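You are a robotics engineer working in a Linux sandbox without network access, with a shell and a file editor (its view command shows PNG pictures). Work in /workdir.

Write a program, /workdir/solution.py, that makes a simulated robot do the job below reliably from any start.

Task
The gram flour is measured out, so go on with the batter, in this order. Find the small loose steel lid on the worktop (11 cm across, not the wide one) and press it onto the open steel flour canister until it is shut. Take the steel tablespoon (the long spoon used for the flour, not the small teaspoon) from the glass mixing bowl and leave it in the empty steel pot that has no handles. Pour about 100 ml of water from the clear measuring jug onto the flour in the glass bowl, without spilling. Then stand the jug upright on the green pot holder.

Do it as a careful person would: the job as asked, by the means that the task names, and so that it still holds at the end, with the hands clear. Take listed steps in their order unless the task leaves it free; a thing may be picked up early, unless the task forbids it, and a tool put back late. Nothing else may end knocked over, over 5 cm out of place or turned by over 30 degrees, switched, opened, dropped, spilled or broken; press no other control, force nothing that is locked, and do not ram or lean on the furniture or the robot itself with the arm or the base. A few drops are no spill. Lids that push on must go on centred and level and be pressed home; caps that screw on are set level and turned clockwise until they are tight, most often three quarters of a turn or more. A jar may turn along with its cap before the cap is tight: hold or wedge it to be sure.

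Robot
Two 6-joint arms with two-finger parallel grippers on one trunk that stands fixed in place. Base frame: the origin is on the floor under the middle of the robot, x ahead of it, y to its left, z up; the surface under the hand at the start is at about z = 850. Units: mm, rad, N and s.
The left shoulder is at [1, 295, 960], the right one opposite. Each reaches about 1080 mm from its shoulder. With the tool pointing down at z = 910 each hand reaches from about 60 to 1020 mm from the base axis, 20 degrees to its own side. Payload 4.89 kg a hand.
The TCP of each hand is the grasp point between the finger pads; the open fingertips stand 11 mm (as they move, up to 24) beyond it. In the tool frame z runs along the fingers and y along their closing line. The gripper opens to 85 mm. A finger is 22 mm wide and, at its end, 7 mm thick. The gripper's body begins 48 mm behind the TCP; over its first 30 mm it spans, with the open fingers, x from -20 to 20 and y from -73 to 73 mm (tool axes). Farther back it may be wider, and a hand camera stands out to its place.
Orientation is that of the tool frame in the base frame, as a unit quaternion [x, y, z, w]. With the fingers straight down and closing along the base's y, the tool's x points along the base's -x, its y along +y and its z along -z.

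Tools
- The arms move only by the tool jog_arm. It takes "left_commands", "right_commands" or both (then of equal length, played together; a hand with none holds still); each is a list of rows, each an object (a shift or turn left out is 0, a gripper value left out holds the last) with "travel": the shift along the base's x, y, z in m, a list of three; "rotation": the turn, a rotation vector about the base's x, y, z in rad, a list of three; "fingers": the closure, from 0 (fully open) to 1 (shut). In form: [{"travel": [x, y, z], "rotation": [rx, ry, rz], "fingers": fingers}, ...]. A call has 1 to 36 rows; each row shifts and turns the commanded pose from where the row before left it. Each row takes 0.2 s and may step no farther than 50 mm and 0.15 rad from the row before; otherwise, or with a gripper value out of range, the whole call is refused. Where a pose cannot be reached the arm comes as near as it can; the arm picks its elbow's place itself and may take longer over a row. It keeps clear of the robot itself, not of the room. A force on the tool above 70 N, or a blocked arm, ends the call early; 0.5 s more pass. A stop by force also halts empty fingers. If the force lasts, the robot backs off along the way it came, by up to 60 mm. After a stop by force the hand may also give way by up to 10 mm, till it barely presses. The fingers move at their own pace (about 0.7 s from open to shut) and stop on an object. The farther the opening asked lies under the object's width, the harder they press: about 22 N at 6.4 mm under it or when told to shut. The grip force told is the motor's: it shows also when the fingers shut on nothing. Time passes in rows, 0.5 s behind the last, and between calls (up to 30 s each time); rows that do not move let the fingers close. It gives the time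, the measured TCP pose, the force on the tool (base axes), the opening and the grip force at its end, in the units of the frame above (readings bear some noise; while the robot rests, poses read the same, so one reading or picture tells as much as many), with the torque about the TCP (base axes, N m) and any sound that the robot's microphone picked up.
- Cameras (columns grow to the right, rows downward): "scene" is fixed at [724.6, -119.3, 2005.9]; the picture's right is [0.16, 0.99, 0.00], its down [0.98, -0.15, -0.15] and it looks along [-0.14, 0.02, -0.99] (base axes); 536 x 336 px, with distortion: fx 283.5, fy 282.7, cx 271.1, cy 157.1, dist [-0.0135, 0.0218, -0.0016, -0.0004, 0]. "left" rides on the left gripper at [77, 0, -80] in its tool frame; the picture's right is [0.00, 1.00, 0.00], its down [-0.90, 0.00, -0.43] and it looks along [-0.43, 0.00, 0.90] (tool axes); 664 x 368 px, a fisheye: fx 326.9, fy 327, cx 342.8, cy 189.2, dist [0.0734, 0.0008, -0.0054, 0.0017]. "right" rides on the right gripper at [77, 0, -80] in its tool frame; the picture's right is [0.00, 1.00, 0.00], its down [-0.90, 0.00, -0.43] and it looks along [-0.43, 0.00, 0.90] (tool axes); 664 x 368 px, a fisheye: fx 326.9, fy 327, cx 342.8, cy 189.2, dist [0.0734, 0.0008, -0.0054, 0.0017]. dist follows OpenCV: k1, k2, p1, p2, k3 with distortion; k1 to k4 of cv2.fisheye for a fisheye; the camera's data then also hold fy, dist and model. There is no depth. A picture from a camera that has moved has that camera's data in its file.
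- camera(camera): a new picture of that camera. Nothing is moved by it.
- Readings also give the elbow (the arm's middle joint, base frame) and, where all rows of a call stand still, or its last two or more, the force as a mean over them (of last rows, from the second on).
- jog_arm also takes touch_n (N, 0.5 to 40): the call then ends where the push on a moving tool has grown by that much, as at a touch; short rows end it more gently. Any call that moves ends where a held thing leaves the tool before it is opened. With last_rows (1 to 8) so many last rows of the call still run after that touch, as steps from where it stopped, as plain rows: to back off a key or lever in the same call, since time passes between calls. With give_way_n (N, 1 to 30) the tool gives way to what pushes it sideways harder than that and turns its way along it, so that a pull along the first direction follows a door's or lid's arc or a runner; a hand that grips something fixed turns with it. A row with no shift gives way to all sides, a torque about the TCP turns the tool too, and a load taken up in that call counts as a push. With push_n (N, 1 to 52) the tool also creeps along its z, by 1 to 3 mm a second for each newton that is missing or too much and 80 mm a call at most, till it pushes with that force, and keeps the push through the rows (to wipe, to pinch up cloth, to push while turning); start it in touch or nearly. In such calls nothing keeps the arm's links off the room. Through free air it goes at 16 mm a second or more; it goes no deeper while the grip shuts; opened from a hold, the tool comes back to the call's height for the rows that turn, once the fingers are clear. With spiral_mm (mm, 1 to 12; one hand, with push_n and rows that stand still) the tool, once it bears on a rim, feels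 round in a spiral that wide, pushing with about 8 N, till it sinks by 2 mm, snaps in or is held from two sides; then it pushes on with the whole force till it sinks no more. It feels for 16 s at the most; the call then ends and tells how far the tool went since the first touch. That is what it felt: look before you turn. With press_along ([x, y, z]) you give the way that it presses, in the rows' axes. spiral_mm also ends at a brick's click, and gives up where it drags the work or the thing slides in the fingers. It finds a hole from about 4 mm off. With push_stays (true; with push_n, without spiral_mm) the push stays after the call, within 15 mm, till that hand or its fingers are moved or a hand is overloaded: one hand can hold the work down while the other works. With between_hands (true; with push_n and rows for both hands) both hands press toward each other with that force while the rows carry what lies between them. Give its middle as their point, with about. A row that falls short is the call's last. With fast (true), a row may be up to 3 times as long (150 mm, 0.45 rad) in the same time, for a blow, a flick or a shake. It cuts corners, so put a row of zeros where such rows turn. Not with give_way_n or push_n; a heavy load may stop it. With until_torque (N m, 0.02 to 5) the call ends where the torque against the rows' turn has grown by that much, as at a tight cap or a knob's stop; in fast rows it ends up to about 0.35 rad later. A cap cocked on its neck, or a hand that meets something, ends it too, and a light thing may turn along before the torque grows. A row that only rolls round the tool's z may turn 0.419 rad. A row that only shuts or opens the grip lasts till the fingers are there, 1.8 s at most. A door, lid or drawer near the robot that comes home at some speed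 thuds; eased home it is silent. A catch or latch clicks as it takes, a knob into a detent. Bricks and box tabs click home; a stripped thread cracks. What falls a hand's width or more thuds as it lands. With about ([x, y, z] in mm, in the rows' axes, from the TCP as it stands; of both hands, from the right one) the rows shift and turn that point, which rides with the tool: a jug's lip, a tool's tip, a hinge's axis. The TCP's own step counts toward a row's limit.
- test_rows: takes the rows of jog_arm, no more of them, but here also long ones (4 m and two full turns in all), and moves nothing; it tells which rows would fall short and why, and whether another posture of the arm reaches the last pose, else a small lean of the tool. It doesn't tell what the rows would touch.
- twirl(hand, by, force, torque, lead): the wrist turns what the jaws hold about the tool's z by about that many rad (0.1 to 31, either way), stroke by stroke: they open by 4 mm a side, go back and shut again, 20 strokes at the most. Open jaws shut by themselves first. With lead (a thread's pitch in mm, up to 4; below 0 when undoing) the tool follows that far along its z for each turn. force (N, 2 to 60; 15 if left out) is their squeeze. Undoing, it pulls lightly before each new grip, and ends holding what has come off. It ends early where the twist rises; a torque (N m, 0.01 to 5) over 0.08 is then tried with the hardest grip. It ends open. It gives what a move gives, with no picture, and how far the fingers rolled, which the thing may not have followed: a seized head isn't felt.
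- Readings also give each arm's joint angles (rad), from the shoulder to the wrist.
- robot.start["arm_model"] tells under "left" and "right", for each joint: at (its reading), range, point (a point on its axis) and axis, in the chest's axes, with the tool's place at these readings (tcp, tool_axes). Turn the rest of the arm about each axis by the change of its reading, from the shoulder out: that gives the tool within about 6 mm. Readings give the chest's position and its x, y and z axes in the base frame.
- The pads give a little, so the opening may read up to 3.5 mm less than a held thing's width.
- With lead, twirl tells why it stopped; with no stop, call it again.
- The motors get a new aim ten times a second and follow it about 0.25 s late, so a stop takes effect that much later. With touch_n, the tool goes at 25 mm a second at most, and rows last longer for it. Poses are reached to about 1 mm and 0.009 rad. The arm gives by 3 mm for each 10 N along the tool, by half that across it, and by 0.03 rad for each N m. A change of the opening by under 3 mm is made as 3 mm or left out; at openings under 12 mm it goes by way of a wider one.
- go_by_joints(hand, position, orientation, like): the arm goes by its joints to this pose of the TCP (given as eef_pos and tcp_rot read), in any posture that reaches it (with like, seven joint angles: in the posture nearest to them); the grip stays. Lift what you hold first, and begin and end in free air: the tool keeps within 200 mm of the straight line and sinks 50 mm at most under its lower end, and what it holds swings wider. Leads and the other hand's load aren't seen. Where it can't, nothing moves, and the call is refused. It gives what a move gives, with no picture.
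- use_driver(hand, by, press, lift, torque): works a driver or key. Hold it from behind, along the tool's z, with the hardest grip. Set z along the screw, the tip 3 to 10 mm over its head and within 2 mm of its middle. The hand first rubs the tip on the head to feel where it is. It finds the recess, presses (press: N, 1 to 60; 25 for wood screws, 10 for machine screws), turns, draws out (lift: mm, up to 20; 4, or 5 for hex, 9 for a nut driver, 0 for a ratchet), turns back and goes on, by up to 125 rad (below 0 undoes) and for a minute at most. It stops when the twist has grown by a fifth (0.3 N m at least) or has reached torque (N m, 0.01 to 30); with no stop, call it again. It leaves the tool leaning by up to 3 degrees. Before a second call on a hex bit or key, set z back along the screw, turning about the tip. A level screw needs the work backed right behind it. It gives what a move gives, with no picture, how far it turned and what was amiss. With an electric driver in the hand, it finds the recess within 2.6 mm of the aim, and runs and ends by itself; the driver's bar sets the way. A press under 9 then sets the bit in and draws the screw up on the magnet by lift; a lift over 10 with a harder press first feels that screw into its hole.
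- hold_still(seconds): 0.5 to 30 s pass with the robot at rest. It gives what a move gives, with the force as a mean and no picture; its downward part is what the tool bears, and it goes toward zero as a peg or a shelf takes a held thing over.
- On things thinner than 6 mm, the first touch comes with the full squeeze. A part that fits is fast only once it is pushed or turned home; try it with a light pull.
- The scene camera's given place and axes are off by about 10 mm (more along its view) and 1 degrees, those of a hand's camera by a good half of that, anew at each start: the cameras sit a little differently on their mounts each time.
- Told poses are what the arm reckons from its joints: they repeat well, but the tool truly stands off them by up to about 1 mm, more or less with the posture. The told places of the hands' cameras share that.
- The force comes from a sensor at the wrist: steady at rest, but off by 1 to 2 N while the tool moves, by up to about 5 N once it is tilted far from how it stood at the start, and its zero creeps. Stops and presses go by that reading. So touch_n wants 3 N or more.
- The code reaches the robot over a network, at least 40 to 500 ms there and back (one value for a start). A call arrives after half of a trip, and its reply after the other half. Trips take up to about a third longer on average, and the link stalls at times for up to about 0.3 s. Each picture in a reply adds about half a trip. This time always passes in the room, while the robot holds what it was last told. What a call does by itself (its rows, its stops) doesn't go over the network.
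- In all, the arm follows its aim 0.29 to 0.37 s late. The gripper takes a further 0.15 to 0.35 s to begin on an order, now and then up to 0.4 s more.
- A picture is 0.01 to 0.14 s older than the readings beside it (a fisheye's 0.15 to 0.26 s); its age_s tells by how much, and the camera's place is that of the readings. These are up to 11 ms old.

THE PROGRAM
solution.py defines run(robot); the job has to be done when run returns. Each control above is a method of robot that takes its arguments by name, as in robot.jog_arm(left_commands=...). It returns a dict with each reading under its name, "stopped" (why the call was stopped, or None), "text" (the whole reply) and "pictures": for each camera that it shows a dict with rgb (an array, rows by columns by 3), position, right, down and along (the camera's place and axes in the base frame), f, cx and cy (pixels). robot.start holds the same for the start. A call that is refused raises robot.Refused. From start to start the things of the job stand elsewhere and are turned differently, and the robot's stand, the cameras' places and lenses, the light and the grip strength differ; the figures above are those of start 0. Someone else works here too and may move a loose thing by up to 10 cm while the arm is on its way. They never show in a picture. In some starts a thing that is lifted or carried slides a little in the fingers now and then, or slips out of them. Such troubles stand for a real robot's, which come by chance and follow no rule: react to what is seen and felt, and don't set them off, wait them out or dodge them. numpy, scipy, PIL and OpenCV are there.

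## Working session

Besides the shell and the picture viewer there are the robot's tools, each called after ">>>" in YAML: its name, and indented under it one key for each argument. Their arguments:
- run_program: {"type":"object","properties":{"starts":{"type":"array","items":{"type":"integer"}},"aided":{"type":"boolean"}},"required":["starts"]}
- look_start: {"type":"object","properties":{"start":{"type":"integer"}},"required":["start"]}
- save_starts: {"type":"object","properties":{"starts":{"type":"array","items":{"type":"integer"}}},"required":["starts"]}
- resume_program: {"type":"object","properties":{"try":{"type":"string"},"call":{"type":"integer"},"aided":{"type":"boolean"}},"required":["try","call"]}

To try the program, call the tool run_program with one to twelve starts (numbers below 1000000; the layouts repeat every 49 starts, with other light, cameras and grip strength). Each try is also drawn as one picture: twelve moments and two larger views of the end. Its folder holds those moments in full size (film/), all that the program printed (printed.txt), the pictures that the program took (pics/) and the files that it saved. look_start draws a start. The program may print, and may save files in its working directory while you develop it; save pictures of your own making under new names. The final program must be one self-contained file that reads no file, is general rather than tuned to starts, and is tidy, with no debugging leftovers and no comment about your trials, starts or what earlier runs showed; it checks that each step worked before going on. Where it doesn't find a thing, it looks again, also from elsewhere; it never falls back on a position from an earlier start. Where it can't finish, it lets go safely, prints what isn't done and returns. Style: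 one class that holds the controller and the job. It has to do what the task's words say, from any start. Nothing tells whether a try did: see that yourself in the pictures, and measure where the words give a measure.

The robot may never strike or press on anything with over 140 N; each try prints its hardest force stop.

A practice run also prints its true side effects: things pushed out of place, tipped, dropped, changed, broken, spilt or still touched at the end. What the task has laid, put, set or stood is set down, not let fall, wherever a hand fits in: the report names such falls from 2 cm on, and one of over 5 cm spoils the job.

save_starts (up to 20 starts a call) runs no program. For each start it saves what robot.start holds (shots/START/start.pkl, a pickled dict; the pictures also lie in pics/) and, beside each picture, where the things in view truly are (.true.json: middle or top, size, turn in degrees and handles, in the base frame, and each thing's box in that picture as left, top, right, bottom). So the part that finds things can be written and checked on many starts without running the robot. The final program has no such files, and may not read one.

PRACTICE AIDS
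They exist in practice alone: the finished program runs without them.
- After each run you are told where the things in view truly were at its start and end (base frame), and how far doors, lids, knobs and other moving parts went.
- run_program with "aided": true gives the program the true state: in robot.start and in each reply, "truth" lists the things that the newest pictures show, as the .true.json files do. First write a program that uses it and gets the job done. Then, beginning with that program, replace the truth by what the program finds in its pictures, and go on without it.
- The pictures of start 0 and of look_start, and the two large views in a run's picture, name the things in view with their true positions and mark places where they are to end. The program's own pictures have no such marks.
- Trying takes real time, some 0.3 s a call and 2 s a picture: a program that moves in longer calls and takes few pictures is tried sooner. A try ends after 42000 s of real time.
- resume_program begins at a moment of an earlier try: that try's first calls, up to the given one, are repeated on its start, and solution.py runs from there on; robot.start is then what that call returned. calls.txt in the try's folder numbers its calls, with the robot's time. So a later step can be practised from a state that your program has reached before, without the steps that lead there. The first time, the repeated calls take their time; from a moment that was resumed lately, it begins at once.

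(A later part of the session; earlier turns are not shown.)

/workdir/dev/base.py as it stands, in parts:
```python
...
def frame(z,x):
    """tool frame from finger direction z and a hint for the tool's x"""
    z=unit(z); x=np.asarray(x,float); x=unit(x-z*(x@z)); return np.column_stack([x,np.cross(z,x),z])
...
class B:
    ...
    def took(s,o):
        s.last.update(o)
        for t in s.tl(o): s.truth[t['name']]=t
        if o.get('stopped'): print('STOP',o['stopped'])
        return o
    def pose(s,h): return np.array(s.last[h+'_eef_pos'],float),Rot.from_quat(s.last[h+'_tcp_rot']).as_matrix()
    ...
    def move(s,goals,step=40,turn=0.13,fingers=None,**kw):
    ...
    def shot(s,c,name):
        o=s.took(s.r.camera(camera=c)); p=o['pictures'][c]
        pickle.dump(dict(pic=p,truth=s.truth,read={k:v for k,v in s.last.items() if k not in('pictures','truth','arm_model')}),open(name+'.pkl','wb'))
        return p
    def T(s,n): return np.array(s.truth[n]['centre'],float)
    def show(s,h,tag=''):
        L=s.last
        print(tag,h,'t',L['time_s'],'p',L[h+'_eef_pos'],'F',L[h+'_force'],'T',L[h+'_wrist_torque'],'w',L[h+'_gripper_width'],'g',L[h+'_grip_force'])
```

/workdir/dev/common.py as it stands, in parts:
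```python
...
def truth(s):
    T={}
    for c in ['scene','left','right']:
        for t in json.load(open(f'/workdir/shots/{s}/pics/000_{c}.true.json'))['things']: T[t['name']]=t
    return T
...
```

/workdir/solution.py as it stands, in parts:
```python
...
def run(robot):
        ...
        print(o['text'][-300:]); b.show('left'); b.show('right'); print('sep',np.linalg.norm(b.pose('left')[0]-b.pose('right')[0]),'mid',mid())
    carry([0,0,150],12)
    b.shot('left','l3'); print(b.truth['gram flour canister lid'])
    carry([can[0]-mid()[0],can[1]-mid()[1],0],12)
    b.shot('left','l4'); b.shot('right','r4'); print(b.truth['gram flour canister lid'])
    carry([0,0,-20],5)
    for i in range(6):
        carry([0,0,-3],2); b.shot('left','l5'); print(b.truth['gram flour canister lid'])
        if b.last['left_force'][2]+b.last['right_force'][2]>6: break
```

View /workdir/viz/a.png

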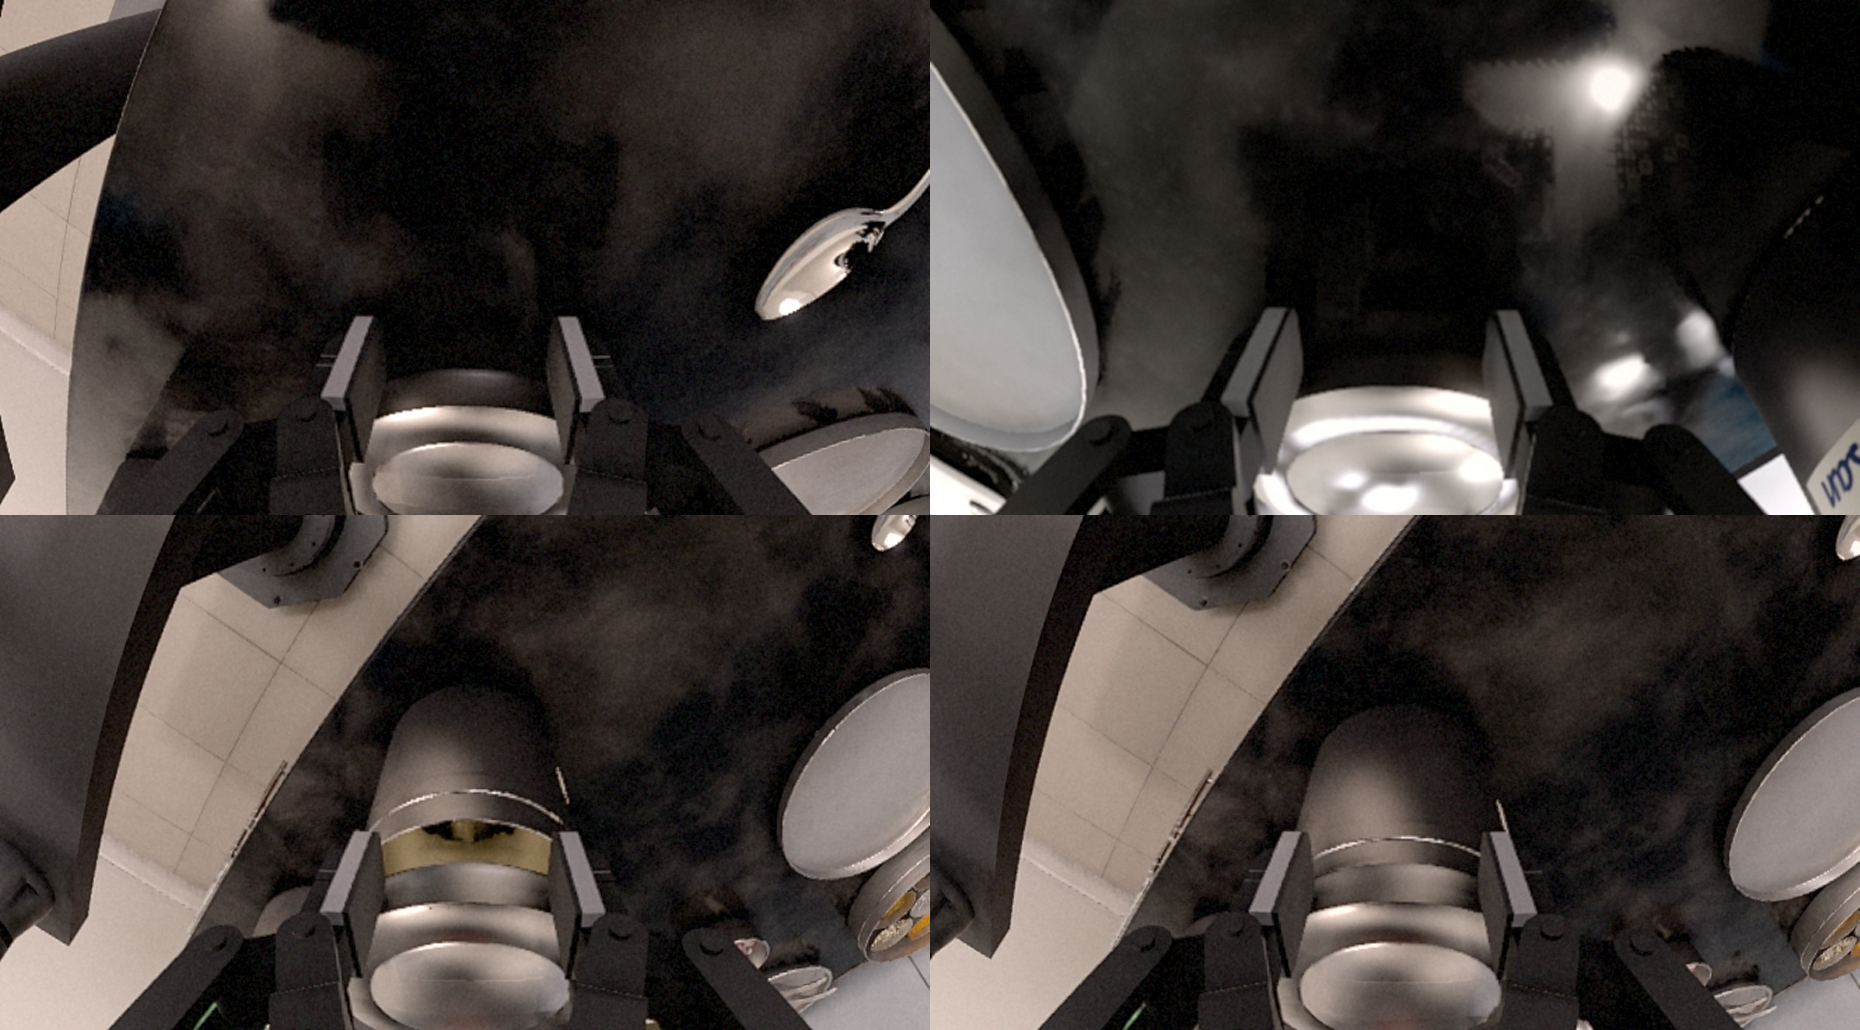

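View /workdir/runs/005_start3/film.png

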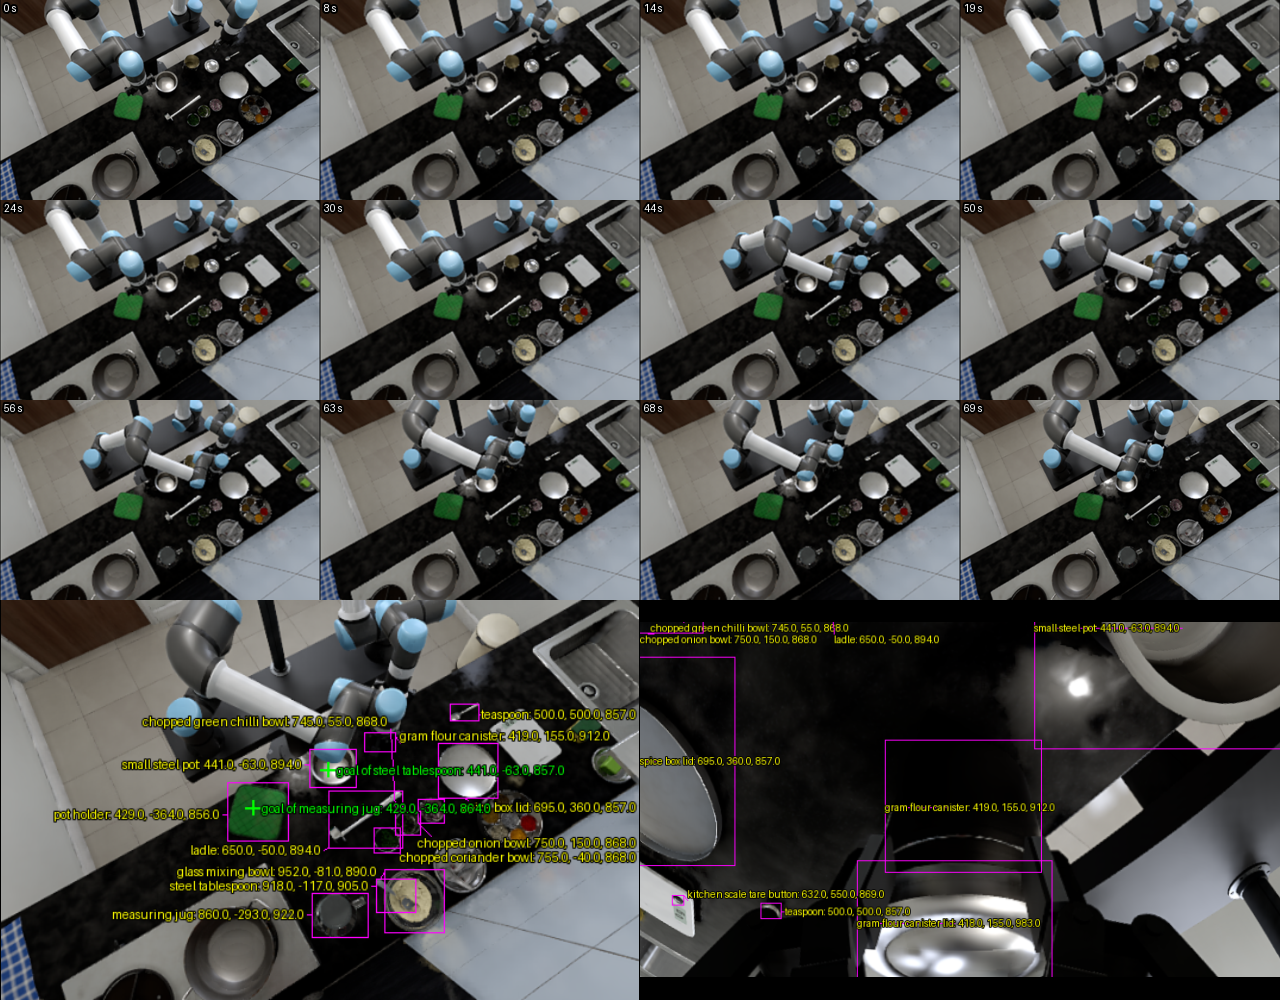

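```bash
cd /workdir; tail -22 runs/005_start3/calls.txt | tr '\n' ';'; cat > dev/e3.py <<'E'
def hd(a): return np.array([np.cos(np.radians(a)),np.sin(np.radians(a)),0])
Z=np.array([0,0,1.])
def run(robot):
    b=B(robot)
    def lidt(tag):
        b.shot('left','t'); t=b.truth['gram flour canister lid']; print(tag,t['centre'],t['tilt'],t['foot_top_z'],b.truth['gram flour canister']['centre'])
    psi=-50; O={'right':hd(psi),'left':hd(psi+180)}
    b.move({h:(b.pose(h)[0]+O[h]*10,None) for h in O},step=3); lidt('released')
    b.move({h:(b.pose(h)[0]+Z*60,None) for h in O}); 
    b.move({'right':(np.array([500,-150,1150.]),None)})
    can=b.T('gram flour canister')
    R=frame(-Z,O['left'])
    b.move({'left':(np.array([can[0],can[1],1030]),R)},fingers=0.3); lidt('above')
    b.move({'left':(np.array([can[0],can[1],995]),R)},step=3,touch_n=4); b.show('left'); lidt('touch')
    for f in (8,15,25,35,48):
        o=b.took(robot.jog_arm(left_commands=[{'travel':[0,0,0]}]*6,push_n=f)); b.show('left',f); lidt(f)
        print([l for l in o['text'].split('\n') if not l.startswith(('left','right','chest','time'))])
    b.move({'left':(np.array([can[0],can[1],1040]),R)}); lidt('after')
    b.move({'left':(np.array([can[0],can[1],995]),R)},step=3,touch_n=4); b.show('left')
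E
cat dev/base.py dev/e3.py > solution.py
```

```text
36 49.5 s jog_arm;37 50.6 s hold_still;38 51.5 s jog_arm;39 52.5 s hold_still;40 53.4 s jog_arm;41 54.5 s hold_still;42 55.5 s jog_arm;43 56.6 s hold_still;44 56.7 s camera;45 56.8 s camera;46 59.9 s jog_arm;47 60.0 s camera;48 63.1 s jog_arm;49 63.1 s camera;50 63.3 s camera;51 65.0 s jog_arm;52 66.0 s jog_arm;53 66.1 s camera;54 67.2 s jog_arm;55 67.3 s camera;56 68.4 s jog_arm;57 68.5 s camera;
```

>>> resume_program:
  try: "005_start3"
  call: 57
  aided: true

```text
start 3: the program ran to its end; ended at 92 s after 21 calls; force stops 0; side effects: besan tin/cap is still touched; picture: runs/006_start3/film.png
truly, at the start (base frame, mm): gram flour canister middle [419.0, 155.0, 912.0], turned 129.0 degrees; steel tablespoon middle [918.0, -117.0, 905.0], turned -152.0 degrees; small steel pot middle [441.0, -63.0, 894.0], turned -150.0 degrees; measuring jug middle [860.0, -293.0, 922.0], turned 84.0 degrees; glass mixing bowl middle [952.0, -81.0, 890.0], turned -90.0 degrees; pot holder middle [429.0, -364.0, 856.0], turned 48.0 degrees; gram flour canister lid middle [490.0, 310.0, 859.0], turned -90.0 degrees; ladle middle [650.0, -50.0, 894.0], turned -86.0 degrees; spice box lid middle [695.0, 360.0, 857.0], turned -90.0 degrees; teaspoon middle [500.0, 500.0, 857.0], turned -90.0 degrees; chopped onion bowl middle [750.0, 150.0, 868.0], turned -90.0 degrees
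truly, at the end (base frame, mm): gram flour canister middle [419.0, 155.0, 912.0], turned 129.0 degrees; steel tablespoon middle [918.0, -117.0, 905.0], turned -152.0 degrees; small steel pot middle [441.0, -63.0, 894.0], turned -150.0 degrees; measuring jug middle [860.0, -293.0, 922.0], turned 84.0 degrees; glass mixing bowl middle [952.0, -81.0, 890.0], turned -90.0 degrees; pot holder middle [429.0, -364.0, 856.0], turned 48.0 degrees; gram flour canister lid middle [418.0, 155.0, 978.0], turned -90.0 degrees; ladle middle [650.0, -50.0, 894.0], turned -86.0 degrees; chopped onion bowl middle [750.0, 150.0, 868.0], turned -90.0 degrees; teaspoon middle [500.0, 500.0, 857.0], turned -90.0 degrees; chopped green chilli bowl middle [745.0, 55.0, 868.0], turned -90.0 degrees; spice box lid middle [695.0, 360.0, 857.0], turned -90.0 degrees; chopped coriander bowl middle [755.0, -40.0, 868.0], turned -90.0 degrees
truly, parts that move: kitchen scale tare button slides from 0 (shut) to 2 (open) mm: -0 at the start, -0 to -0 on the way, -0 at the end; top brown cabinet drawer slides from 0 (shut) to 575 (open) mm: 0 at the start, 0 to 0 on the way, 0 at the end
short right 3.7 [0.639, 0.4, 0.0, 1.471, 1.848, 1.393, -1.632]
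released [418.0, 156.0, 979.0] 7 [960.0, 997.0] [419.0, 155.0, 912.0]
above [418.0, 156.0, 979.0] 7 [960.0, 997.0] [419.0, 155.0, 912.0]
STOP stopped in row 10 (left hand): the force on the tool changed by as much as was asked; the commanded pose now lies on the row's line, as far along as the tool got
 left t 77.8 p [418.8, 155.3, 1008.5] F [0.5, -0.5, 1.9] T [0.08, 0.06, 0.0] w 60.4 g 0.7
touch [418.0, 156.0, 979.0] 7 [960.0, 997.0] [419.0, 155.0, 912.0]
8 left t 79.8 p [418.8, 155.9, 1007.7] F [-0.6, 1.4, 7.2] T [0.17, -0.16, 0.07] w 60.9 g 2.0
8 [418.0, 156.0, 979.0] 7 [960.0, 997.0] [419.0, 155.0, 913.0]
[]
15 left t 81.8 p [419.7, 156.2, 1008.1] F [2.4, 4.3, 14.8] T [0.14, -0.29, 0.02] w 56.8 g 5.9
15 [418.0, 155.0, 979.0] 7 [960.0, 997.0] [419.0, 155.0, 912.0]
[]
25 left t 83.8 p [419.9, 156.3, 1007.6] F [0.7, 4.8, 24.0] T [0.12, -0.35, 0.0] w 58.0 g 7.2
25 [418.0, 155.0, 978.0] 7 [960.0, 997.0] [419.0, 155.0, 912.0]
[]
35 left t 86.7 p [420.1, 156.6, 1006.4] F [-1.1, 6.9, 33.3] T [0.02, -0.34, 0.02] w 60.9 g 11.1
35 [418.0, 155.0, 978.0] 7 [960.0, 997.0] [419.0, 155.0, 912.0]
[]
48 left t 88.8 p [419.5, 155.2, 990.1] F [-1.9, 3.7, 28.0] T [-0.18, -0.19, 0.03] w 87.6 g 14.1
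48 [418.0, 155.0, 978.0] 7 [959.0, 996.0] [419.0, 155.0, 912.0]
[]
STOP stopped in row 2 (left hand): the held thing left the tool; the commanded pose is now the measured one
short left 17.9 [0.332, -0.11, 0.0, 1.983, 1.859, 1.571, -0.541]
after [418.0, 155.0, 978.0] 7 [960.0, 996.0] [419.0, 155.0, 912.0]
STOP stopped in row 7 (left hand): the force on the tool changed by as much as was asked; the commanded pose now lies on the row's line, as far along as the tool got
 left t 91.9 p [418.9, 154.7, 1008.8] F [-0.2, -0.1, 1.8] T [-0.01, -0.04, 0.0] w 59.7 g 0.2
```

```bash
cd /workdir; cat > dev/e3.py <<'E'
def hd(a): return np.array([np.cos(np.radians(a)),np.sin(np.radians(a)),0])
Z=np.array([0,0,1.])
def run(robot):
    b=B(robot)
    def lidt(tag):
        b.shot('left','t'); t=b.truth['gram flour canister lid']; print('   ',tag,t['centre'],t['tilt'],t['foot_top_z'],b.truth['gram flour canister']['centre'])
    psi=-50; O={'right':hd(psi),'left':hd(psi+180)}; A=O['right']; Tn=hd(psi+90)
    mid=lambda:(b.pose('left')[0]+b.pose('right')[0])/2
    def carry(d,n,still=3,**kw):
        rows=[dict(travel=(np.array(d)/n/1000).tolist())]*n+[{'travel':[0,0,0]}]*still
        return b.took(robot.jog_arm(left_commands=rows,right_commands=rows,**kw))
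    def wrench():
        m=mid(); F=np.zeros(3); M=np.zeros(3)
        for h in O:
            f=np.array(b.last[h+'_force']); F+=f; M+=np.array(b.last[h+'_wrist_torque'])*1000+np.cross(b.pose(h)[0]-m,f)
        return F,M
    c=np.array([419,155,1002.])
    for da,dt in ((0,0),(1,0),(2,0),(3,0),(-1,0),(1,1),(1,2),(1,-1),(1,-2)):
        carry(c+A*da+Tn*dt-mid(),2,between_hands=True,push_n=10,about=(mid()-b.pose('right')[0]).tolist()); carry([0,0,0],1)
        F0,M0=wrench(); print('off',da,dt,'mid',mid(),'sq',np.array(b.last['left_force'])@O['left'])
        for i in range(5):
            carry([0,0,-1.5],1,4)
            F,M=wrench(); F=F-F0; M=M-M0
            print('   z %.1f %.1f F a%.1f t%.1f z%.1f  cop a%.0f t%.0f'%(b.pose('left')[0][2],b.pose('right')[0][2],F@A,F@Tn,F[2],-(M@Tn)/max(F[2],1),(M@A)/max(F[2],1)))
            if F[2]>6: break
        lidt('')
        carry([0,0,1003-mid()[2]],3)
E
cat dev/base.py dev/e3.py > solution.py
```

```text
(no output)
```

>>> resume_program:
  try: "005_start3"
  call: 51
  aided: true

```text
start 3: the program ran to its end; ended at 183 s after 78 calls; force stops 0; side effects: besan tin/cap is still touched; picture: runs/007_start3/film.png
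truly, at the start (base frame, mm): gram flour canister middle [419.0, 155.0, 912.0], turned 129.0 degrees; steel tablespoon middle [918.0, -117.0, 905.0], turned -152.0 degrees; small steel pot middle [441.0, -63.0, 894.0], turned -150.0 degrees; measuring jug middle [860.0, -293.0, 922.0], turned 84.0 degrees; glass mixing bowl middle [952.0, -81.0, 890.0], turned -90.0 degrees; pot holder middle [429.0, -364.0, 856.0], turned 48.0 degrees; gram flour canister lid middle [490.0, 310.0, 859.0], turned -90.0 degrees; ladle middle [650.0, -50.0, 894.0], turned -86.0 degrees; spice box lid middle [695.0, 360.0, 857.0], turned -90.0 degrees; teaspoon middle [500.0, 500.0, 857.0], turned -90.0 degrees; chopped onion bowl middle [750.0, 150.0, 868.0], turned -90.0 degrees
truly, at the end (base frame, mm): gram flour canister middle [419.0, 154.0, 912.0], turned 130.0 degrees; steel tablespoon middle [918.0, -117.0, 905.0], turned -152.0 degrees; small steel pot middle [441.0, -63.0, 894.0], turned -150.0 degrees; measuring jug middle [860.0, -293.0, 922.0], turned 84.0 degrees; glass mixing bowl middle [952.0, -81.0, 890.0], turned -90.0 degrees; pot holder middle [429.0, -364.0, 856.0], turned 48.0 degrees; gram flour canister lid middle [418.0, 153.0, 993.0], turned -85.0 degrees; chopped green chilli bowl middle [745.0, 55.0, 868.0], turned -90.0 degrees; chopped onion bowl middle [750.0, 150.0, 868.0], turned -90.0 degrees; ladle middle [650.0, -50.0, 894.0], turned -86.0 degrees; teaspoon middle [500.0, 500.0, 857.0], turned -90.0 degrees; chopped coriander bowl middle [755.0, -40.0, 868.0], turned -90.0 degrees; spice box lid middle [695.0, 360.0, 857.0], turned -90.0 degrees; top brown cabinet drawer middle [622.0, 450.0, 728.0], slid to 0.0 (shut 0.0, open 575.0)
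truly, parts that move: kitchen scale tare button slides from 0 (shut) to 2 (open) mm: -0 at the start, -0 to -0 on the way, -0 at the end; top brown cabinet drawer slides from 0 (shut) to 575 (open) mm: 0 at the start, 0 to 0 on the way, 0 at the end
 3 [969.0, 996.0] [418.0, 155.0, 913.0]
off 2 0 mid [ 420.3  152.9 1002. ] sq 10.324101379762443
   z 1000.5 999.9 F a0.5 t-0.3 z0.9  cop a-40 t60
   z 998.9 998.8 F a0.1 t-0.2 z1.2  cop a-10 t35
   z 997.8 996.6 F a0.3 t0.4 z1.7  cop a-24 t-7
   z 997.3 996.3 F a0.9 t1.2 z6.9  cop a-17 t-27
     [420.0, 152.0, 983.0] 2 [971.0, 995.0] [418.0, 155.0, 912.0]
off 3 0 mid [ 421.    153.25 1002.2 ] sq 9.0834542431764
   z 1000.4 1000.5 F a-1.3 t1.1 z0.8  cop a131 t-163
   z 999.2 999.7 F a-0.5 t1.1 z1.3  cop a11 t-128
   z 997.7 997.3 F a-0.7 t0.6 z1.4  cop a37 t-65
   z 997.3 996.9 F a-0.1 t-0.2 z5.4  cop a8 t-39
   z 997.3 996.8 F a-1.8 t0.1 z10.7  cop a-3 t-17
     [421.0, 152.0, 984.0] 2 [972.0, 995.0] [418.0, 155.0, 912.0]
off -1 0 mid [ 417.9   155.6  1002.05] sq 10.516937662668404
   z 1000.8 999.9 F a0.9 t0.0 z0.3  cop a-148 t11
   z 998.8 998.9 F a0.4 t-0.6 z1.3  cop a-65 t61
   z 997.5 998.7 F a-0.7 t-0.6 z4.7  cop a15 t15
   z 996.2 997.8 F a-0.4 t-0.8 z6.3  cop a17 t-4
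     [417.0, 156.0, 984.0] 0 [975.0, 993.0] [418.0, 155.0, 912.0]
off 1 1 mid [ 420.65  154.7  1001.7 ] sq 9.582708303329953
   z 1001.1 1000.3 F a0.0 t0.0 z0.2  cop a18 t-12
   z 998.9 998.2 F a0.2 t0.7 z0.3  cop a-66 t-104
   z 997.7 997.2 F a0.1 t0.2 z1.9  cop a-29 t-37
   z 996.8 996.6 F a-0.0 t-0.6 z7.2  cop a4 t-29
     [420.0, 155.0, 984.0] 1 [974.0, 994.0] [418.0, 155.0, 912.0]
off 1 2 mid [ 421.2   155.25 1001.75] sq 10.131265096856481
   z 1000.6 1000.1 F a0.2 t-0.3 z0.5  cop a3 t85
   z 999.7 999.2 F a0.1 t-0.8 z1.2  cop a-1 t112
   z 998.0 996.7 F a0.1 t-0.6 z0.8  cop a-40 t143
   z 997.0 996.6 F a0.9 t-1.6 z5.9  cop a-1 t5
   z 994.1 994.7 F a0.8 t-0.6 z1.9  cop a-9 t14
     [420.0, 155.0, 983.0] 4 [969.0, 997.0] [419.0, 154.0, 912.0]
off 1 -1 mid [ 419.05  153.2  1001.95] sq 10.000057230666739
   z 1000.5 1000.2 F a0.4 t-0.2 z0.0  cop a-42 t51
   z 999.5 998.4 F a0.2 t0.4 z1.2  cop a-39 t19
   z 997.6 997.1 F a0.5 t-0.6 z0.8  cop a-112 t90
   z 996.3 995.9 F a1.1 t-0.5 z1.0  cop a-195 t99
   z 994.6 994.4 F a0.5 t-0.8 z0.8  cop a-97 t144
     [418.0, 152.0, 985.0] 1 [975.0, 994.0] [419.0, 154.0, 912.0]
off 1 -2 mid [ 418.65  152.85 1001.75] sq 10.486985607477049
   z 1000.7 1000.9 F a0.6 t-0.1 z0.5  cop a-44 t22
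   z 999.6 998.4 F a0.4 t-0.3 z0.9  cop a-32 t80
   z 998.2 997.1 F a0.9 t-0.1 z0.4  cop a-100 t26
   z 996.4 995.6 F a0.6 t0.4 z0.7  cop a-103 t-15
   z 994.6 994.3 F a0.2 t-0.3 z1.2  cop a30 t48
     [418.0, 152.0, 985.0] 1 [975.0, 995.0] [419.0, 154.0, 912.0]
```

```bash
cd /workdir; head -16 runs/007_start3/printed.txt
```

```text
off 0 0 mid [ 419.05  155.1  1001.95] sq 10.507262323577596
   z 1001.0 1000.9 F a0.1 t0.0 z0.2  cop a-62 t8
   z 999.4 999.6 F a-0.9 t0.1 z2.5  cop a13 t-58
   z 997.9 999.1 F a-0.1 t0.2 z3.7  cop a-6 t-16
   z 995.9 995.9 F a-0.3 t0.5 z0.4  cop a-53 t-74
   z 994.0 993.7 F a-0.5 t0.2 z0.3  cop a-78 t-5
     [419.0, 155.0, 979.0] 2 [967.0, 990.0] [419.0, 155.0, 912.0]
off 1 0 mid [ 419.45  153.85 1002.3 ] sq 9.649637408551042
   z 1001.1 1000.6 F a0.0 t-0.1 z0.1  cop a-16 t40
   z 1000.7 998.6 F a-1.5 t-0.1 z1.7  cop a9 t118
   z 999.8 998.2 F a0.6 t0.4 z4.0  cop a-11 t16
   z 997.8 996.5 F a-1.0 t1.2 z4.3  cop a-59 t8
   z 997.1 995.0 F a2.2 t-1.4 z7.9  cop a-40 t-7
     [419.0, 153.0, 982.0] 3 [969.0, 996.0] [418.0, 155.0, 913.0]
off 2 0 mid [ 420.3  152.9 1002. ] sq 10.324101379762443
   z 1000.5 999.9 F a0.5 t-0.3 z0.9  cop a-40 t60
```

```bash
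cd /workdir; cat > dev/e3.py <<'E'
def hd(a): return np.array([np.cos(np.radians(a)),np.sin(np.radians(a)),0])
Z=np.array([0,0,1.])
def run(robot):
    b=B(robot)
    def lidt(tag):
        b.shot('left','t'); t=b.truth['gram flour canister lid']; c=b.truth['gram flour canister']; print('   ',tag,t['centre'],t['tilt'],t['foot_top_z'],c['centre'],c['tilt'])
    psi=-50; O={'right':hd(psi),'left':hd(psi+180)}; A=O['right']; Tn=hd(psi+90)
    mid=lambda:(b.pose('left')[0]+b.pose('right')[0])/2
    def carry(d,n,rot=0,still=3,**kw):
        rows=[dict(travel=(np.array(d)/n/1000).tolist(),rotation=(Tn*rot/n).tolist())]*n+[{'travel':[0,0,0]}]*still
        return b.took(robot.jog_arm(left_commands=rows,right_commands=rows,about=(mid()-Z*20-b.pose('right')[0]).tolist(),**kw))
    def wrench():
        return np.array(b.last['left_force'])+b.last['right_force']
    def rep(tag):
        F=wrench()-F0; print('  ',tag,'z %.1f %.1f F a%.1f t%.1f z%.1f sq %.1f'%(b.pose('left')[0][2],b.pose('right')[0][2],F@A,F@Tn,F[2],np.array(b.last['left_force'])@O['left']),mid())
    tau=np.radians(4)
    for da,dt in ((0,2),(-2,-2),(2,0),(0,0)):
        lidt('start'); c=b.T('gram flour canister'); c[2]=1004; c+=A*da+Tn*dt
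        # left side (-A) goes down: rotation about Tn by -tau raises +A
        carry(c-A*5-mid(),3,-tau,between_hands=True,push_n=14); carry([0,0,0],1)
        F0=wrench(); print('off',da,dt); rep('tilted'); lidt('')
        carry([0,0,-5.5],3); rep('down'); lidt('')
        carry(A*9-Z*1,8); rep('drag'); lidt('')
        carry(-Z*3,5,tau); rep('level'); lidt('')
        carry(-A*0.5-Z*4,4); rep('in'); lidt('')
        if (da,dt)!=(0,0): carry([0,0,1006-mid()[2]],4)
    for i in range(3): carry(-Z*2,2); rep('more'); lidt('')
    b.move({h:(b.pose(h)[0]+O[h]*10,None) for h in O},step=3); lidt('released')
    b.move({h:(b.pose(h)[0]+Z*60,None) for h in O}); 
    b.move({'right':(np.array([500,-150,1150.]),None)})
    can=b.T('gram flour canister')
    R=frame(-Z,O['left'])
    b.move({'left':(np.array([can[0],can[1],1030]),R)},fingers=1); lidt('above')
    b.move({'left':(np.array([can[0],can[1],995]),R)},step=3,touch_n=4); b.show('left'); lidt('touch')
    for f in (8,15,25,35,48):
        o=b.took(robot.jog_arm(left_commands=[{'travel':[0,0,0]}]*6,push_n=f)); b.show('left',f); lidt(f)
        print([l for l in o['text'].split('\n') if not l.startswith(('left','right','chest','time'))])
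    b.move({'left':(np.array([can[0],can[1],1040]),R)}); lidt('after')
    b.move({'left':(np.array([can[0],can[1],995]),R)},step=3,touch_n=4); b.show('left')
    b.move({'left':(np.array([can[0],can[1],1100]),R)}); b.shot('left','shut')
E
cat dev/base.py dev/e3.py > solution.py
```

```text
(no output)
```

>>> resume_program:
  try: "005_start3"
  call: 51
  aided: true

```text
start 3: the program ran to its end; ended at 153 s after 80 calls; force stops 0; side effects: none; picture: runs/008_start3/film.png
truly, at the start (base frame, mm): gram flour canister middle [419.0, 155.0, 912.0], turned 129.0 degrees; steel tablespoon middle [918.0, -117.0, 905.0], turned -152.0 degrees; small steel pot middle [441.0, -63.0, 894.0], turned -150.0 degrees; measuring jug middle [860.0, -293.0, 922.0], turned 84.0 degrees; glass mixing bowl middle [952.0, -81.0, 890.0], turned -90.0 degrees; pot holder middle [429.0, -364.0, 856.0], turned 48.0 degrees; gram flour canister lid middle [490.0, 310.0, 859.0], turned -90.0 degrees; ladle middle [650.0, -50.0, 894.0], turned -86.0 degrees; spice box lid middle [695.0, 360.0, 857.0], turned -90.0 degrees; teaspoon middle [500.0, 500.0, 857.0], turned -90.0 degrees; chopped onion bowl middle [750.0, 150.0, 868.0], turned -90.0 degrees
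truly, at the end (base frame, mm): gram flour canister middle [432.0, 140.0, 912.0], turned 134.0 degrees; steel tablespoon middle [918.0, -117.0, 905.0], turned -152.0 degrees; small steel pot middle [441.0, -63.0, 894.0], turned -150.0 degrees; measuring jug middle [860.0, -293.0, 922.0], turned 84.0 degrees; glass mixing bowl middle [952.0, -81.0, 890.0], turned -90.0 degrees; pot holder middle [429.0, -364.0, 856.0], turned 48.0 degrees; gram flour canister lid middle [431.0, 141.0, 979.0], turned -85.0 degrees; ladle middle [650.0, -50.0, 894.0], turned -86.0 degrees; chopped onion bowl middle [750.0, 150.0, 868.0], turned -90.0 degrees; chopped coriander bowl middle [755.0, -40.0, 868.0], turned -90.0 degrees; chopped green chilli bowl middle [745.0, 55.0, 868.0], turned -90.0 degrees; teaspoon middle [500.0, 500.0, 857.0], turned -90.0 degrees; spice box lid middle [695.0, 360.0, 857.0], turned -90.0 degrees
truly, parts that move: top brown cabinet drawer slides from 0 (shut) to 575 (open) mm: 0 at the start, 0 to 0 on the way, 0 at the end; kitchen scale tare button slides from 0 (shut) to 2 (open) mm: -0 at the start, -0 to -0 on the way, -0 at the end
[430.2 140.  994.9]
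     [431.0, 141.0, 983.0] 4 [969.0, 998.0] [431.0, 140.0, 912.0] 0
   in z 990.5 991.2 F a0.2 t0.4 z0.6 sq 13.5 [430.25 139.85 990.85]
     [430.0, 141.0, 981.0] 6 [965.0, 998.0] [431.0, 139.0, 913.0] 0
STOP stopped in row 3 (right hand): the held thing left the tool; the commanded pose is now the measured one
   more z 988.8 990.1 F a-0.4 t0.9 z-0.3 sq 1.7 [429.95 140.35 989.45]
     [431.0, 141.0, 981.0] 7 [962.0, 999.0] [432.0, 140.0, 913.0] 0
   more z 986.2 987.7 F a-0.9 t0.1 z-0.1 sq -0.1 [430.   140.25 986.95]
     [430.0, 141.0, 979.0] 10 [957.0, 1001.0] [431.0, 140.0, 912.0] 0
   more z 984.8 985.6 F a-0.9 t0.1 z0.2 sq -0.1 [429.95 140.35 985.2 ]
     [430.0, 141.0, 979.0] 10 [957.0, 1001.0] [431.0, 140.0, 912.0] 0
    released [430.0, 141.0, 979.0] 10 [957.0, 1001.0] [431.0, 140.0, 912.0] 0
    above [430.0, 141.0, 979.0] 10 [957.0, 1001.0] [431.0, 140.0, 912.0] 0
STOP stopped in row 7 (left hand): the force on the tool changed by as much as was asked; the commanded pose now lies on the row's line, as far along as the tool got
 left t 139.6 p [431.2, 139.9, 1014.1] F [0.6, 0.5, 2.0] T [-0.06, 0.09, 0.01] w 0.0 g 21.8
    touch [430.0, 141.0, 979.0] 10 [957.0, 1001.0] [431.0, 140.0, 912.0] 0
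8 left t 141.6 p [431.2, 139.9, 1013.7] F [-0.7, 1.2, 8.8] T [-0.09, 0.01, 0.02] w 0.0 g 16.7
    8 [430.0, 141.0, 979.0] 10 [957.0, 1001.0] [431.0, 140.0, 912.0] 0
[]
15 left t 143.6 p [431.3, 140.0, 1013.5] F [-1.8, 2.3, 16.0] T [-0.16, -0.01, 0.01] w 0.0 g 17.9
    15 [430.0, 141.0, 979.0] 10 [957.0, 1001.0] [432.0, 140.0, 912.0] 0
[]
25 left t 145.5 p [431.2, 140.1, 1013.3] F [-3.7, 3.2, 25.5] T [-0.18, -0.03, -0.01] w 0.0 g 17.2
    25 [430.0, 141.0, 979.0] 10 [957.0, 1001.0] [432.0, 140.0, 912.0] 0
[]
35 left t 147.5 p [431.1, 140.1, 1013.1] F [-5.9, 4.9, 34.4] T [-0.27, -0.01, -0.03] w 0.0 g 17.0
    35 [430.0, 141.0, 979.0] 10 [957.0, 1001.0] [432.0, 140.0, 913.0] 0
[]
48 left t 149.5 p [431.1, 140.1, 1013.0] F [-9.6, 6.6, 49.1] T [-0.32, -0.11, -0.04] w 0.0 g 17.2
    48 [431.0, 141.0, 979.0] 10 [956.0, 1001.0] [432.0, 140.0, 913.0] 0
[]
short left 19.8 [0.356, -0.052, 0.0, 1.934, 1.859, 1.574, -0.518]
    after [431.0, 141.0, 979.0] 10 [956.0, 1001.0] [432.0, 140.0, 912.0] 0
STOP stopped in row 4 (left hand): the force on the tool changed by as much as was asked; the commanded pose now lies on the row's line, as far along as the tool got
 left t 152.1 p [431.5, 139.8, 1014.1] F [0.1, 0.1, 0.8] T [-0.03, -0.03, 0.01] w 0.0 g 21.9
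```

```bash
cd /workdir; head -52 runs/008_start3/printed.txt
```

```text
    start [419.0, 155.0, 990.0] 0 [980.0, 999.0] [419.0, 155.0, 912.0] 0
off 0 2
   tilted z 998.8 1009.0 F a0.0 t0.0 z0.0 sq 13.4 [ 416.95  161.4  1003.9 ]
     [418.0, 161.0, 988.0] 5 [973.0, 1004.0] [419.0, 155.0, 912.0] 0
   down z 993.4 1003.0 F a-0.4 t0.2 z-0.0 sq 14.5 [416.65 161.5  998.2 ]
     [418.0, 162.0, 983.0] 5 [968.0, 998.0] [421.0, 154.0, 912.0] 0
   drag z 992.5 1001.5 F a-1.4 t-0.6 z-0.6 sq 15.1 [422.5  154.35 997.  ]
     [424.0, 155.0, 982.0] 5 [968.0, 997.0] [424.0, 153.0, 913.0] 0
   level z 994.1 996.2 F a-1.8 t1.1 z3.2 sq 13.3 [423.4  153.35 995.15]
     [425.0, 155.0, 982.0] 4 [969.0, 995.0] [425.0, 153.0, 912.0] 0
   in z 990.4 992.4 F a0.0 t0.5 z5.1 sq 12.6 [423.3  153.35 991.4 ]
     [424.0, 155.0, 981.0] 6 [965.0, 996.0] [424.0, 153.0, 912.0] 0
    start [424.0, 155.0, 994.0] 5 [979.0, 1008.0] [424.0, 152.0, 912.0] 0
off -2 -2
   tilted z 999.9 1008.5 F a0.0 t0.0 z0.0 sq 13.5 [ 417.05  156.55 1004.2 ]
     [418.0, 158.0, 993.0] 8 [974.0, 1012.0] [424.0, 152.0, 912.0] 0
   down z 994.8 1003.6 F a-0.6 t-0.0 z0.4 sq 14.5 [417.2 156.7 999.2]
     [418.0, 158.0, 988.0] 8 [969.0, 1007.0] [424.0, 152.0, 912.0] 0
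   drag z 993.8 1003.1 F a-1.2 t1.2 z0.2 sq 13.9 [422.75 150.5  998.45]
     [424.0, 151.0, 987.0] 8 [968.0, 1006.0] [425.0, 150.0, 913.0] 0
   level z 994.6 995.3 F a-0.3 t-0.0 z0.2 sq 14.5 [423.65 148.65 994.95]
     [424.0, 150.0, 984.0] 5 [970.0, 997.0] [425.0, 149.0, 912.0] 0
   in z 991.6 994.0 F a0.7 t0.1 z6.8 sq 12.9 [423.45 148.8  992.8 ]
     [424.0, 150.0, 982.0] 6 [966.0, 998.0] [425.0, 149.0, 912.0] 0
    start [424.0, 150.0, 992.0] 5 [978.0, 1007.0] [423.0, 150.0, 912.0] 0
off 2 0
   tilted z 999.9 1009.1 F a0.0 t0.0 z0.0 sq 12.6 [ 420.1  153.5 1004.5]
     [421.0, 154.0, 993.0] 8 [974.0, 1012.0] [423.0, 150.0, 912.0] 0
   down z 994.8 1003.3 F a-1.3 t-0.5 z-0.3 sq 14.5 [420.5  153.7  999.05]
     [422.0, 154.0, 988.0] 8 [969.0, 1006.0] [423.0, 150.0, 912.0] 0
   drag z 993.8 1002.8 F a-2.2 t-1.1 z-0.2 sq 14.4 [425.2 146.9 998.3]
     [427.0, 148.0, 987.0] 8 [968.0, 1006.0] [427.0, 146.0, 913.0] 0
   level z 994.5 994.9 F a-1.4 t-0.5 z-0.3 sq 14.5 [426.4 145.2 994.7]
     [427.0, 146.0, 983.0] 4 [969.0, 997.0] [427.0, 146.0, 912.0] 0
   in z 991.3 994.2 F a-0.1 t-0.2 z5.1 sq 13.6 [426.3  145.4  992.75]
     [427.0, 147.0, 981.0] 6 [965.0, 997.0] [427.0, 146.0, 912.0] 0
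    start [426.0, 147.0, 993.0] 4 [979.0, 1007.0] [428.0, 143.0, 912.0] 0
off 0 0
   tilted z 999.4 1008.8 F a0.0 t0.0 z0.0 sq 12.3 [ 423.8   147.95 1004.1 ]
     [425.0, 149.0, 993.0] 8 [973.0, 1012.0] [428.0, 143.0, 912.0] 0
   down z 993.5 1003.4 F a-0.4 t0.5 z0.4 sq 12.0 [423.85 148.15 998.45]
     [425.0, 149.0, 987.0] 8 [967.0, 1007.0] [428.0, 143.0, 912.0] 0
   drag z 993.2 1002.4 F a-2.8 t-0.2 z-0.1 sq 14.4 [429.6 141.1 997.8]
     [431.0, 142.0, 986.0] 8 [967.0, 1006.0] [431.0, 140.0, 913.0] 0
   level z 994.3 995.5 F a-1.0 t0.2 z-0.2 sq 13.1 [430.2 140.  994.9]
     [431.0, 141.0, 983.0] 4 [969.0, 998.0] [431.0, 140.0, 912.0] 0
   in z 990.5 991.2 F a0.2 t0.4 z0.6 sq 13.5 [430.25 139.85 990.85]
     [430.0, 141.0, 981.0] 6 [965.0, 998.0] [431.0, 139.0, 913.0] 0
STOP stopped in row 3 (right hand): the held thing left the tool; the commanded pose is now the measured one
   more z 988.8 990.1 F a-0.4 t0.9 z-0.3 sq 1.7 [429.95 140.35 989.45]
     [431.0, 141.0, 981.0] 7 [962.0, 999.0] [432.0, 140.0, 913.0] 0
   more z 986.2 987.7 F a-0.9 t0.1 z-0.1 sq -0.1 [430.   140.25 986.95]
```

```bash
cd /workdir; cat > dev/base.py <<'E'
import numpy as np, cv2, pickle, time
from scipy.spatial.transform import Rotation as Rot
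np.set_printoptions(precision=2, suppress=True, linewidth=160)
Z=np.array([0,0,1.])
def hd(a): return np.array([np.cos(np.radians(a)),np.sin(np.radians(a)),0])
def unit(v):
    v=np.asarray(v,float); return v/np.linalg.norm(v)
def frame(z,x):
    z=unit(z); x=np.asarray(x,float); x=unit(x-z*(x@z)); return np.column_stack([x,np.cross(z,x),z])
def rot(v): return Rot.from_rotvec(v).as_matrix()
def rv(R): return Rot.from_matrix(R).as_rotvec()
CAMP=np.array([77,0,-80.]); CAMA=unit([-0.43,0,0.9])
class B:
    def __init__(s,robot):
        s.r=robot; s.last=dict(robot.start); s.truth={}; s.took(robot.start)
        s.cmd={h:s.pose(h) for h in ('left','right')}
    def took(s,o):
        s.last.update(o); t=o.get('truth') or []
        for t in (t['things'] if isinstance(t,dict) else t): s.truth[t['name']]=t
        if o.get('stopped') and 'as much as' not in o['stopped']: print('STOP',o['stopped'])
        x=[l for l in o['text'].split('\n') if not l.startswith(('left','right','chest','time','stopped','taken','truth')) and l]
        if x: print('TEXT',x)
        return o
    def pose(s,h): return np.array(s.last[h+'_eef_pos'],float),Rot.from_quat(s.last[h+'_tcp_rot']).as_matrix()
    def F(s,h): return np.array(s.last[h+'_force'],float)
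    def M(s,h): return np.array(s.last[h+'_wrist_torque'],float)
    def path(s,paths,fingers=None,**kw):
        n=len(next(iter(paths.values())))
        for i in range(0,n,36):
            rows={}; first=dict(s.cmd)
            for h,L in paths.items():
                p0,R0=s.cmd[h]; rows[h]=[]
                for p,R in L[i:i+36]:
                    rows[h].append(dict(travel=((p-p0)/1000).tolist(),rotation=rv(R@R0.T).tolist())); p0,R0=p,R
                s.cmd[h]=(p0,R0)
                if i==0 and fingers and h in fingers: rows[h][0]['fingers']=fingers[h]
            o=s.took(s.r.jog_arm(**{h+'_commands':rows[h] for h in rows},**kw))
            if o['stopped']:
                for h in paths:
                    if "row's line" in o['stopped']:
                        a=first[h][0]; d=unit(s.cmd[h][0]-a); s.cmd[h]=(a+d*((s.pose(h)[0]-a)@d),s.cmd[h][1])
                    else: s.cmd[h]=s.pose(h)
                break
        for h in paths:
            e=np.linalg.norm(s.pose(h)[0]-s.cmd[h][0])
            if e>3+0.35*np.linalg.norm(s.F(h)): print('short',h,round(e,1),s.last[h+'_joint angles']); s.cmd[h]=s.pose(h)
        return o
    def move(s,goals,step=35,turn=0.12,still=0,ease=False,**kw):
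        n=1; P={}
        for h,(p,R) in goals.items():
            p0,R0=s.cmd[h]; p=p0 if p is None else np.asarray(p,float); R=R0 if R is None else R
            P[h]=(p0,R0,p,rv(R@R0.T))
            n=max(n,np.linalg.norm(p-p0)/step,np.linalg.norm(P[h][3])/turn)
        n=int(np.ceil(n*(1.6 if ease else 1))); u=np.arange(1,n+1)/n
        if ease: u=(1-np.cos(np.pi*u))/2
        u=np.r_[u,np.ones(still)]
        return s.path({h:[(p0+(p-p0)*k,rot(w*k)@R0) for k in u] for h,(p0,R0,p,w) in P.items()},**kw)
    def shift(s,d,**kw): return s.move({h:(s.cmd[h][0]+v,None) for h,v in d.items()},**kw)
    def grip(s,f,n=3): return s.path({h:[s.cmd[h]]*n for h in f},fingers=f)
    def still(s,t=0.6): return s.took(s.r.hold_still(seconds=t))
    def campose(s,eye,target,xh):
        a=unit(np.asarray(target,float)-eye); xh=np.asarray(xh,float)
        up=unit(xh-a*(xh@a))
        Cw=np.column_stack([up,np.cross(a,up),a]); ut=np.array([CAMA[2],0,-CAMA[0]]); Ct=np.column_stack([ut,np.cross(CAMA,ut),CAMA])
        R=Cw@Ct.T
        return np.asarray(eye,float)-R@CAMP,R
    def shot(s,c,name=None):
        o=s.took(s.r.camera(camera=c)); p=o['pictures'][c]
        if name: pickle.dump(dict(pic=p,truth=s.truth,read={k:v for k,v in s.last.items() if k not in('pictures','truth','arm_model')}),open(name+'.pkl','wb'))
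        return p
    def T(s,n): return np.array(s.truth[n]['centre'],float)
    def show(s,h,tag=''):
        L=s.last
        print(tag,h,'t',L['time_s'],'p',L[h+'_eef_pos'],'F',L[h+'_force'],'T',L[h+'_wrist_torque'],'w',L[h+'_gripper_width'],'g',L[h+'_grip_force'])
E
cat > dev/e3.py <<'E'
def run(robot):
    b=B(robot)
    def lidt(tag):
        b.shot('left'); t=b.truth['gram flour canister lid']; c=b.truth['gram flour canister']; print('   ',tag,t['centre'],t['tilt'],c['centre'],c['tilt'])
    psi=-50; O={'right':hd(psi),'left':hd(psi+180)}; A=O['right']; Tn=hd(psi+90); be=np.radians(10)
    R={h:frame(-Z*np.cos(be)-O[h]*np.sin(be),O[h]) for h in O}
    H={'left':20.0*np.cos(be)+1.9+1.8,'right':24.2*np.cos(be)+1.9+1.8}
    def both(d,**kw): return b.shift({h:np.array(d,float) for h in O},**kw)
    def rep(tag):
        F=b.F('left')+b.F('right')-F0; print('  ',tag,'z %.1f %.1f F a%.1f t%.1f z%.1f sq %.1f'%(b.pose('left')[0][2]-H['left'],b.pose('right')[0][2]-H['right'],F@A,F@Tn,F[2],b.F('left')@O['left']),b.M('left'),b.last['left_gripper_width'])
    b.grip({'left':0.33,'right':1})
    c=b.T('gram flour canister lid')*[1,1,0]
    b.move({h:(c+O[h]*90+Z*1100,R[h]) for h in O})
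    D={'left':62,'right':71}
    errs=((0,1.5),(-1.5,-1),(2,0),(1,-2),(-2,1.5),(0,0))
    for da,dt in errs:
        c=b.T('gram flour canister lid')*[1,1,0]
        b.move({h:(c+O[h]*(D[h]+(8 if h=='left' else 14))+Z*(862+H[h]),R[h]) for h in O})
        b.move({h:(c+O[h]*(D[h]+(8 if h=='left' else 14))+Z*(850+H[h]),R[h]) for h in O},step=4)
        b.shift({'left':A*14},step=3,still=2); F0=b.F('left')+b.F('right')
        b.shift({'right':-A*12},step=2,touch_n=4)
        b.shift({h:-O[h]*2.7 for h in O},step=1,still=3); rep('grip'); lidt('')
        print('  rel',(b.T('gram flour canister lid')-b.pose('left')[0])@A,(b.T('gram flour canister lid')-b.pose('left')[0])@Tn,'sep',(b.pose('right')[0]-b.pose('left')[0])@A)
        home=b.pose('left')[0]
        both(Z*140,step=20,ease=True)
        can=b.T('gram flour canister')
        goal=can*[1,1,0]-A*D['left']+Z*(850+125+6+H['left'])+A*da+Tn*dt
        both((goal-b.pose('left')[0])*[1,1,0],step=20,ease=True); both(goal-b.pose('left')[0],step=5,still=3)
        F0=b.F('left')+b.F('right'); print('off',da,dt); rep('above'); lidt('')
        o=both(-Z*10,step=1,touch_n=3); b.still(); rep('touch' if o['stopped'] else 'free'); lidt('')
        if o['stopped']:
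            k=np.arange(1,35)/34; r=3*np.sqrt(k)*np.minimum(1,(1-k)*8); a=2*np.pi*3.2*np.sqrt(k)
            d=np.stack([r*np.cos(a),r*np.sin(a),-0.7-1.3*k],1); d=np.r_[d,d[-1:],d[-1:]]
            b.path({h:[(b.cmd[h][0]+x,R[h]) for x in d] for h in O}); rep('spiral'); lidt('')
        o=both(-Z*12,step=1,touch_n=4); b.still(); rep('down'); lidt('')
        if (da,dt)==errs[-1]: break
        both(Z*25,step=5); lidt('up')
        both((home-A*6-b.pose('left')[0])*[1,1,0],step=20,ease=True); both(home+Z*10-A*6-b.pose('left')[0],step=20,ease=True); both(-Z*10,step=2,touch_n=4)
        b.shift({h:O[h]*10 for h in O},step=4); both(Z*12); lidt('back')
    b.shift({h:O[h]*10 for h in O},step=3); lidt('released')
    both(Z*60)
    b.move({'right':(np.array([500,-150,1150.]),None)})
    can=b.T('gram flour canister')
    R=frame(-Z,O['left'])
    b.move({'left':(np.array([can[0],can[1],1030]),R)},fingers={'left':1}); lidt('above')
    b.move({'left':(np.array([can[0],can[1],995]),R)},step=3,touch_n=4); b.show('left'); lidt('touch')
    for f in (8,15,25,35,48):
        o=b.took(robot.jog_arm(left_commands=[{'travel':[0,0,0]}]*6,push_n=f)); b.show('left',f); lidt(f)
    b.move({'left':(np.array([can[0],can[1],1040]),R)}); lidt('after')
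    b.move({'left':(np.array([can[0],can[1],995]),R)},step=3,touch_n=4); b.show('left')
    b.move({'left':(np.array([can[0],can[1],1100]),R)}); b.shot('left','shut')
E
cat dev/base.py dev/e3.py > solution.py
```

```text
(no output)
```

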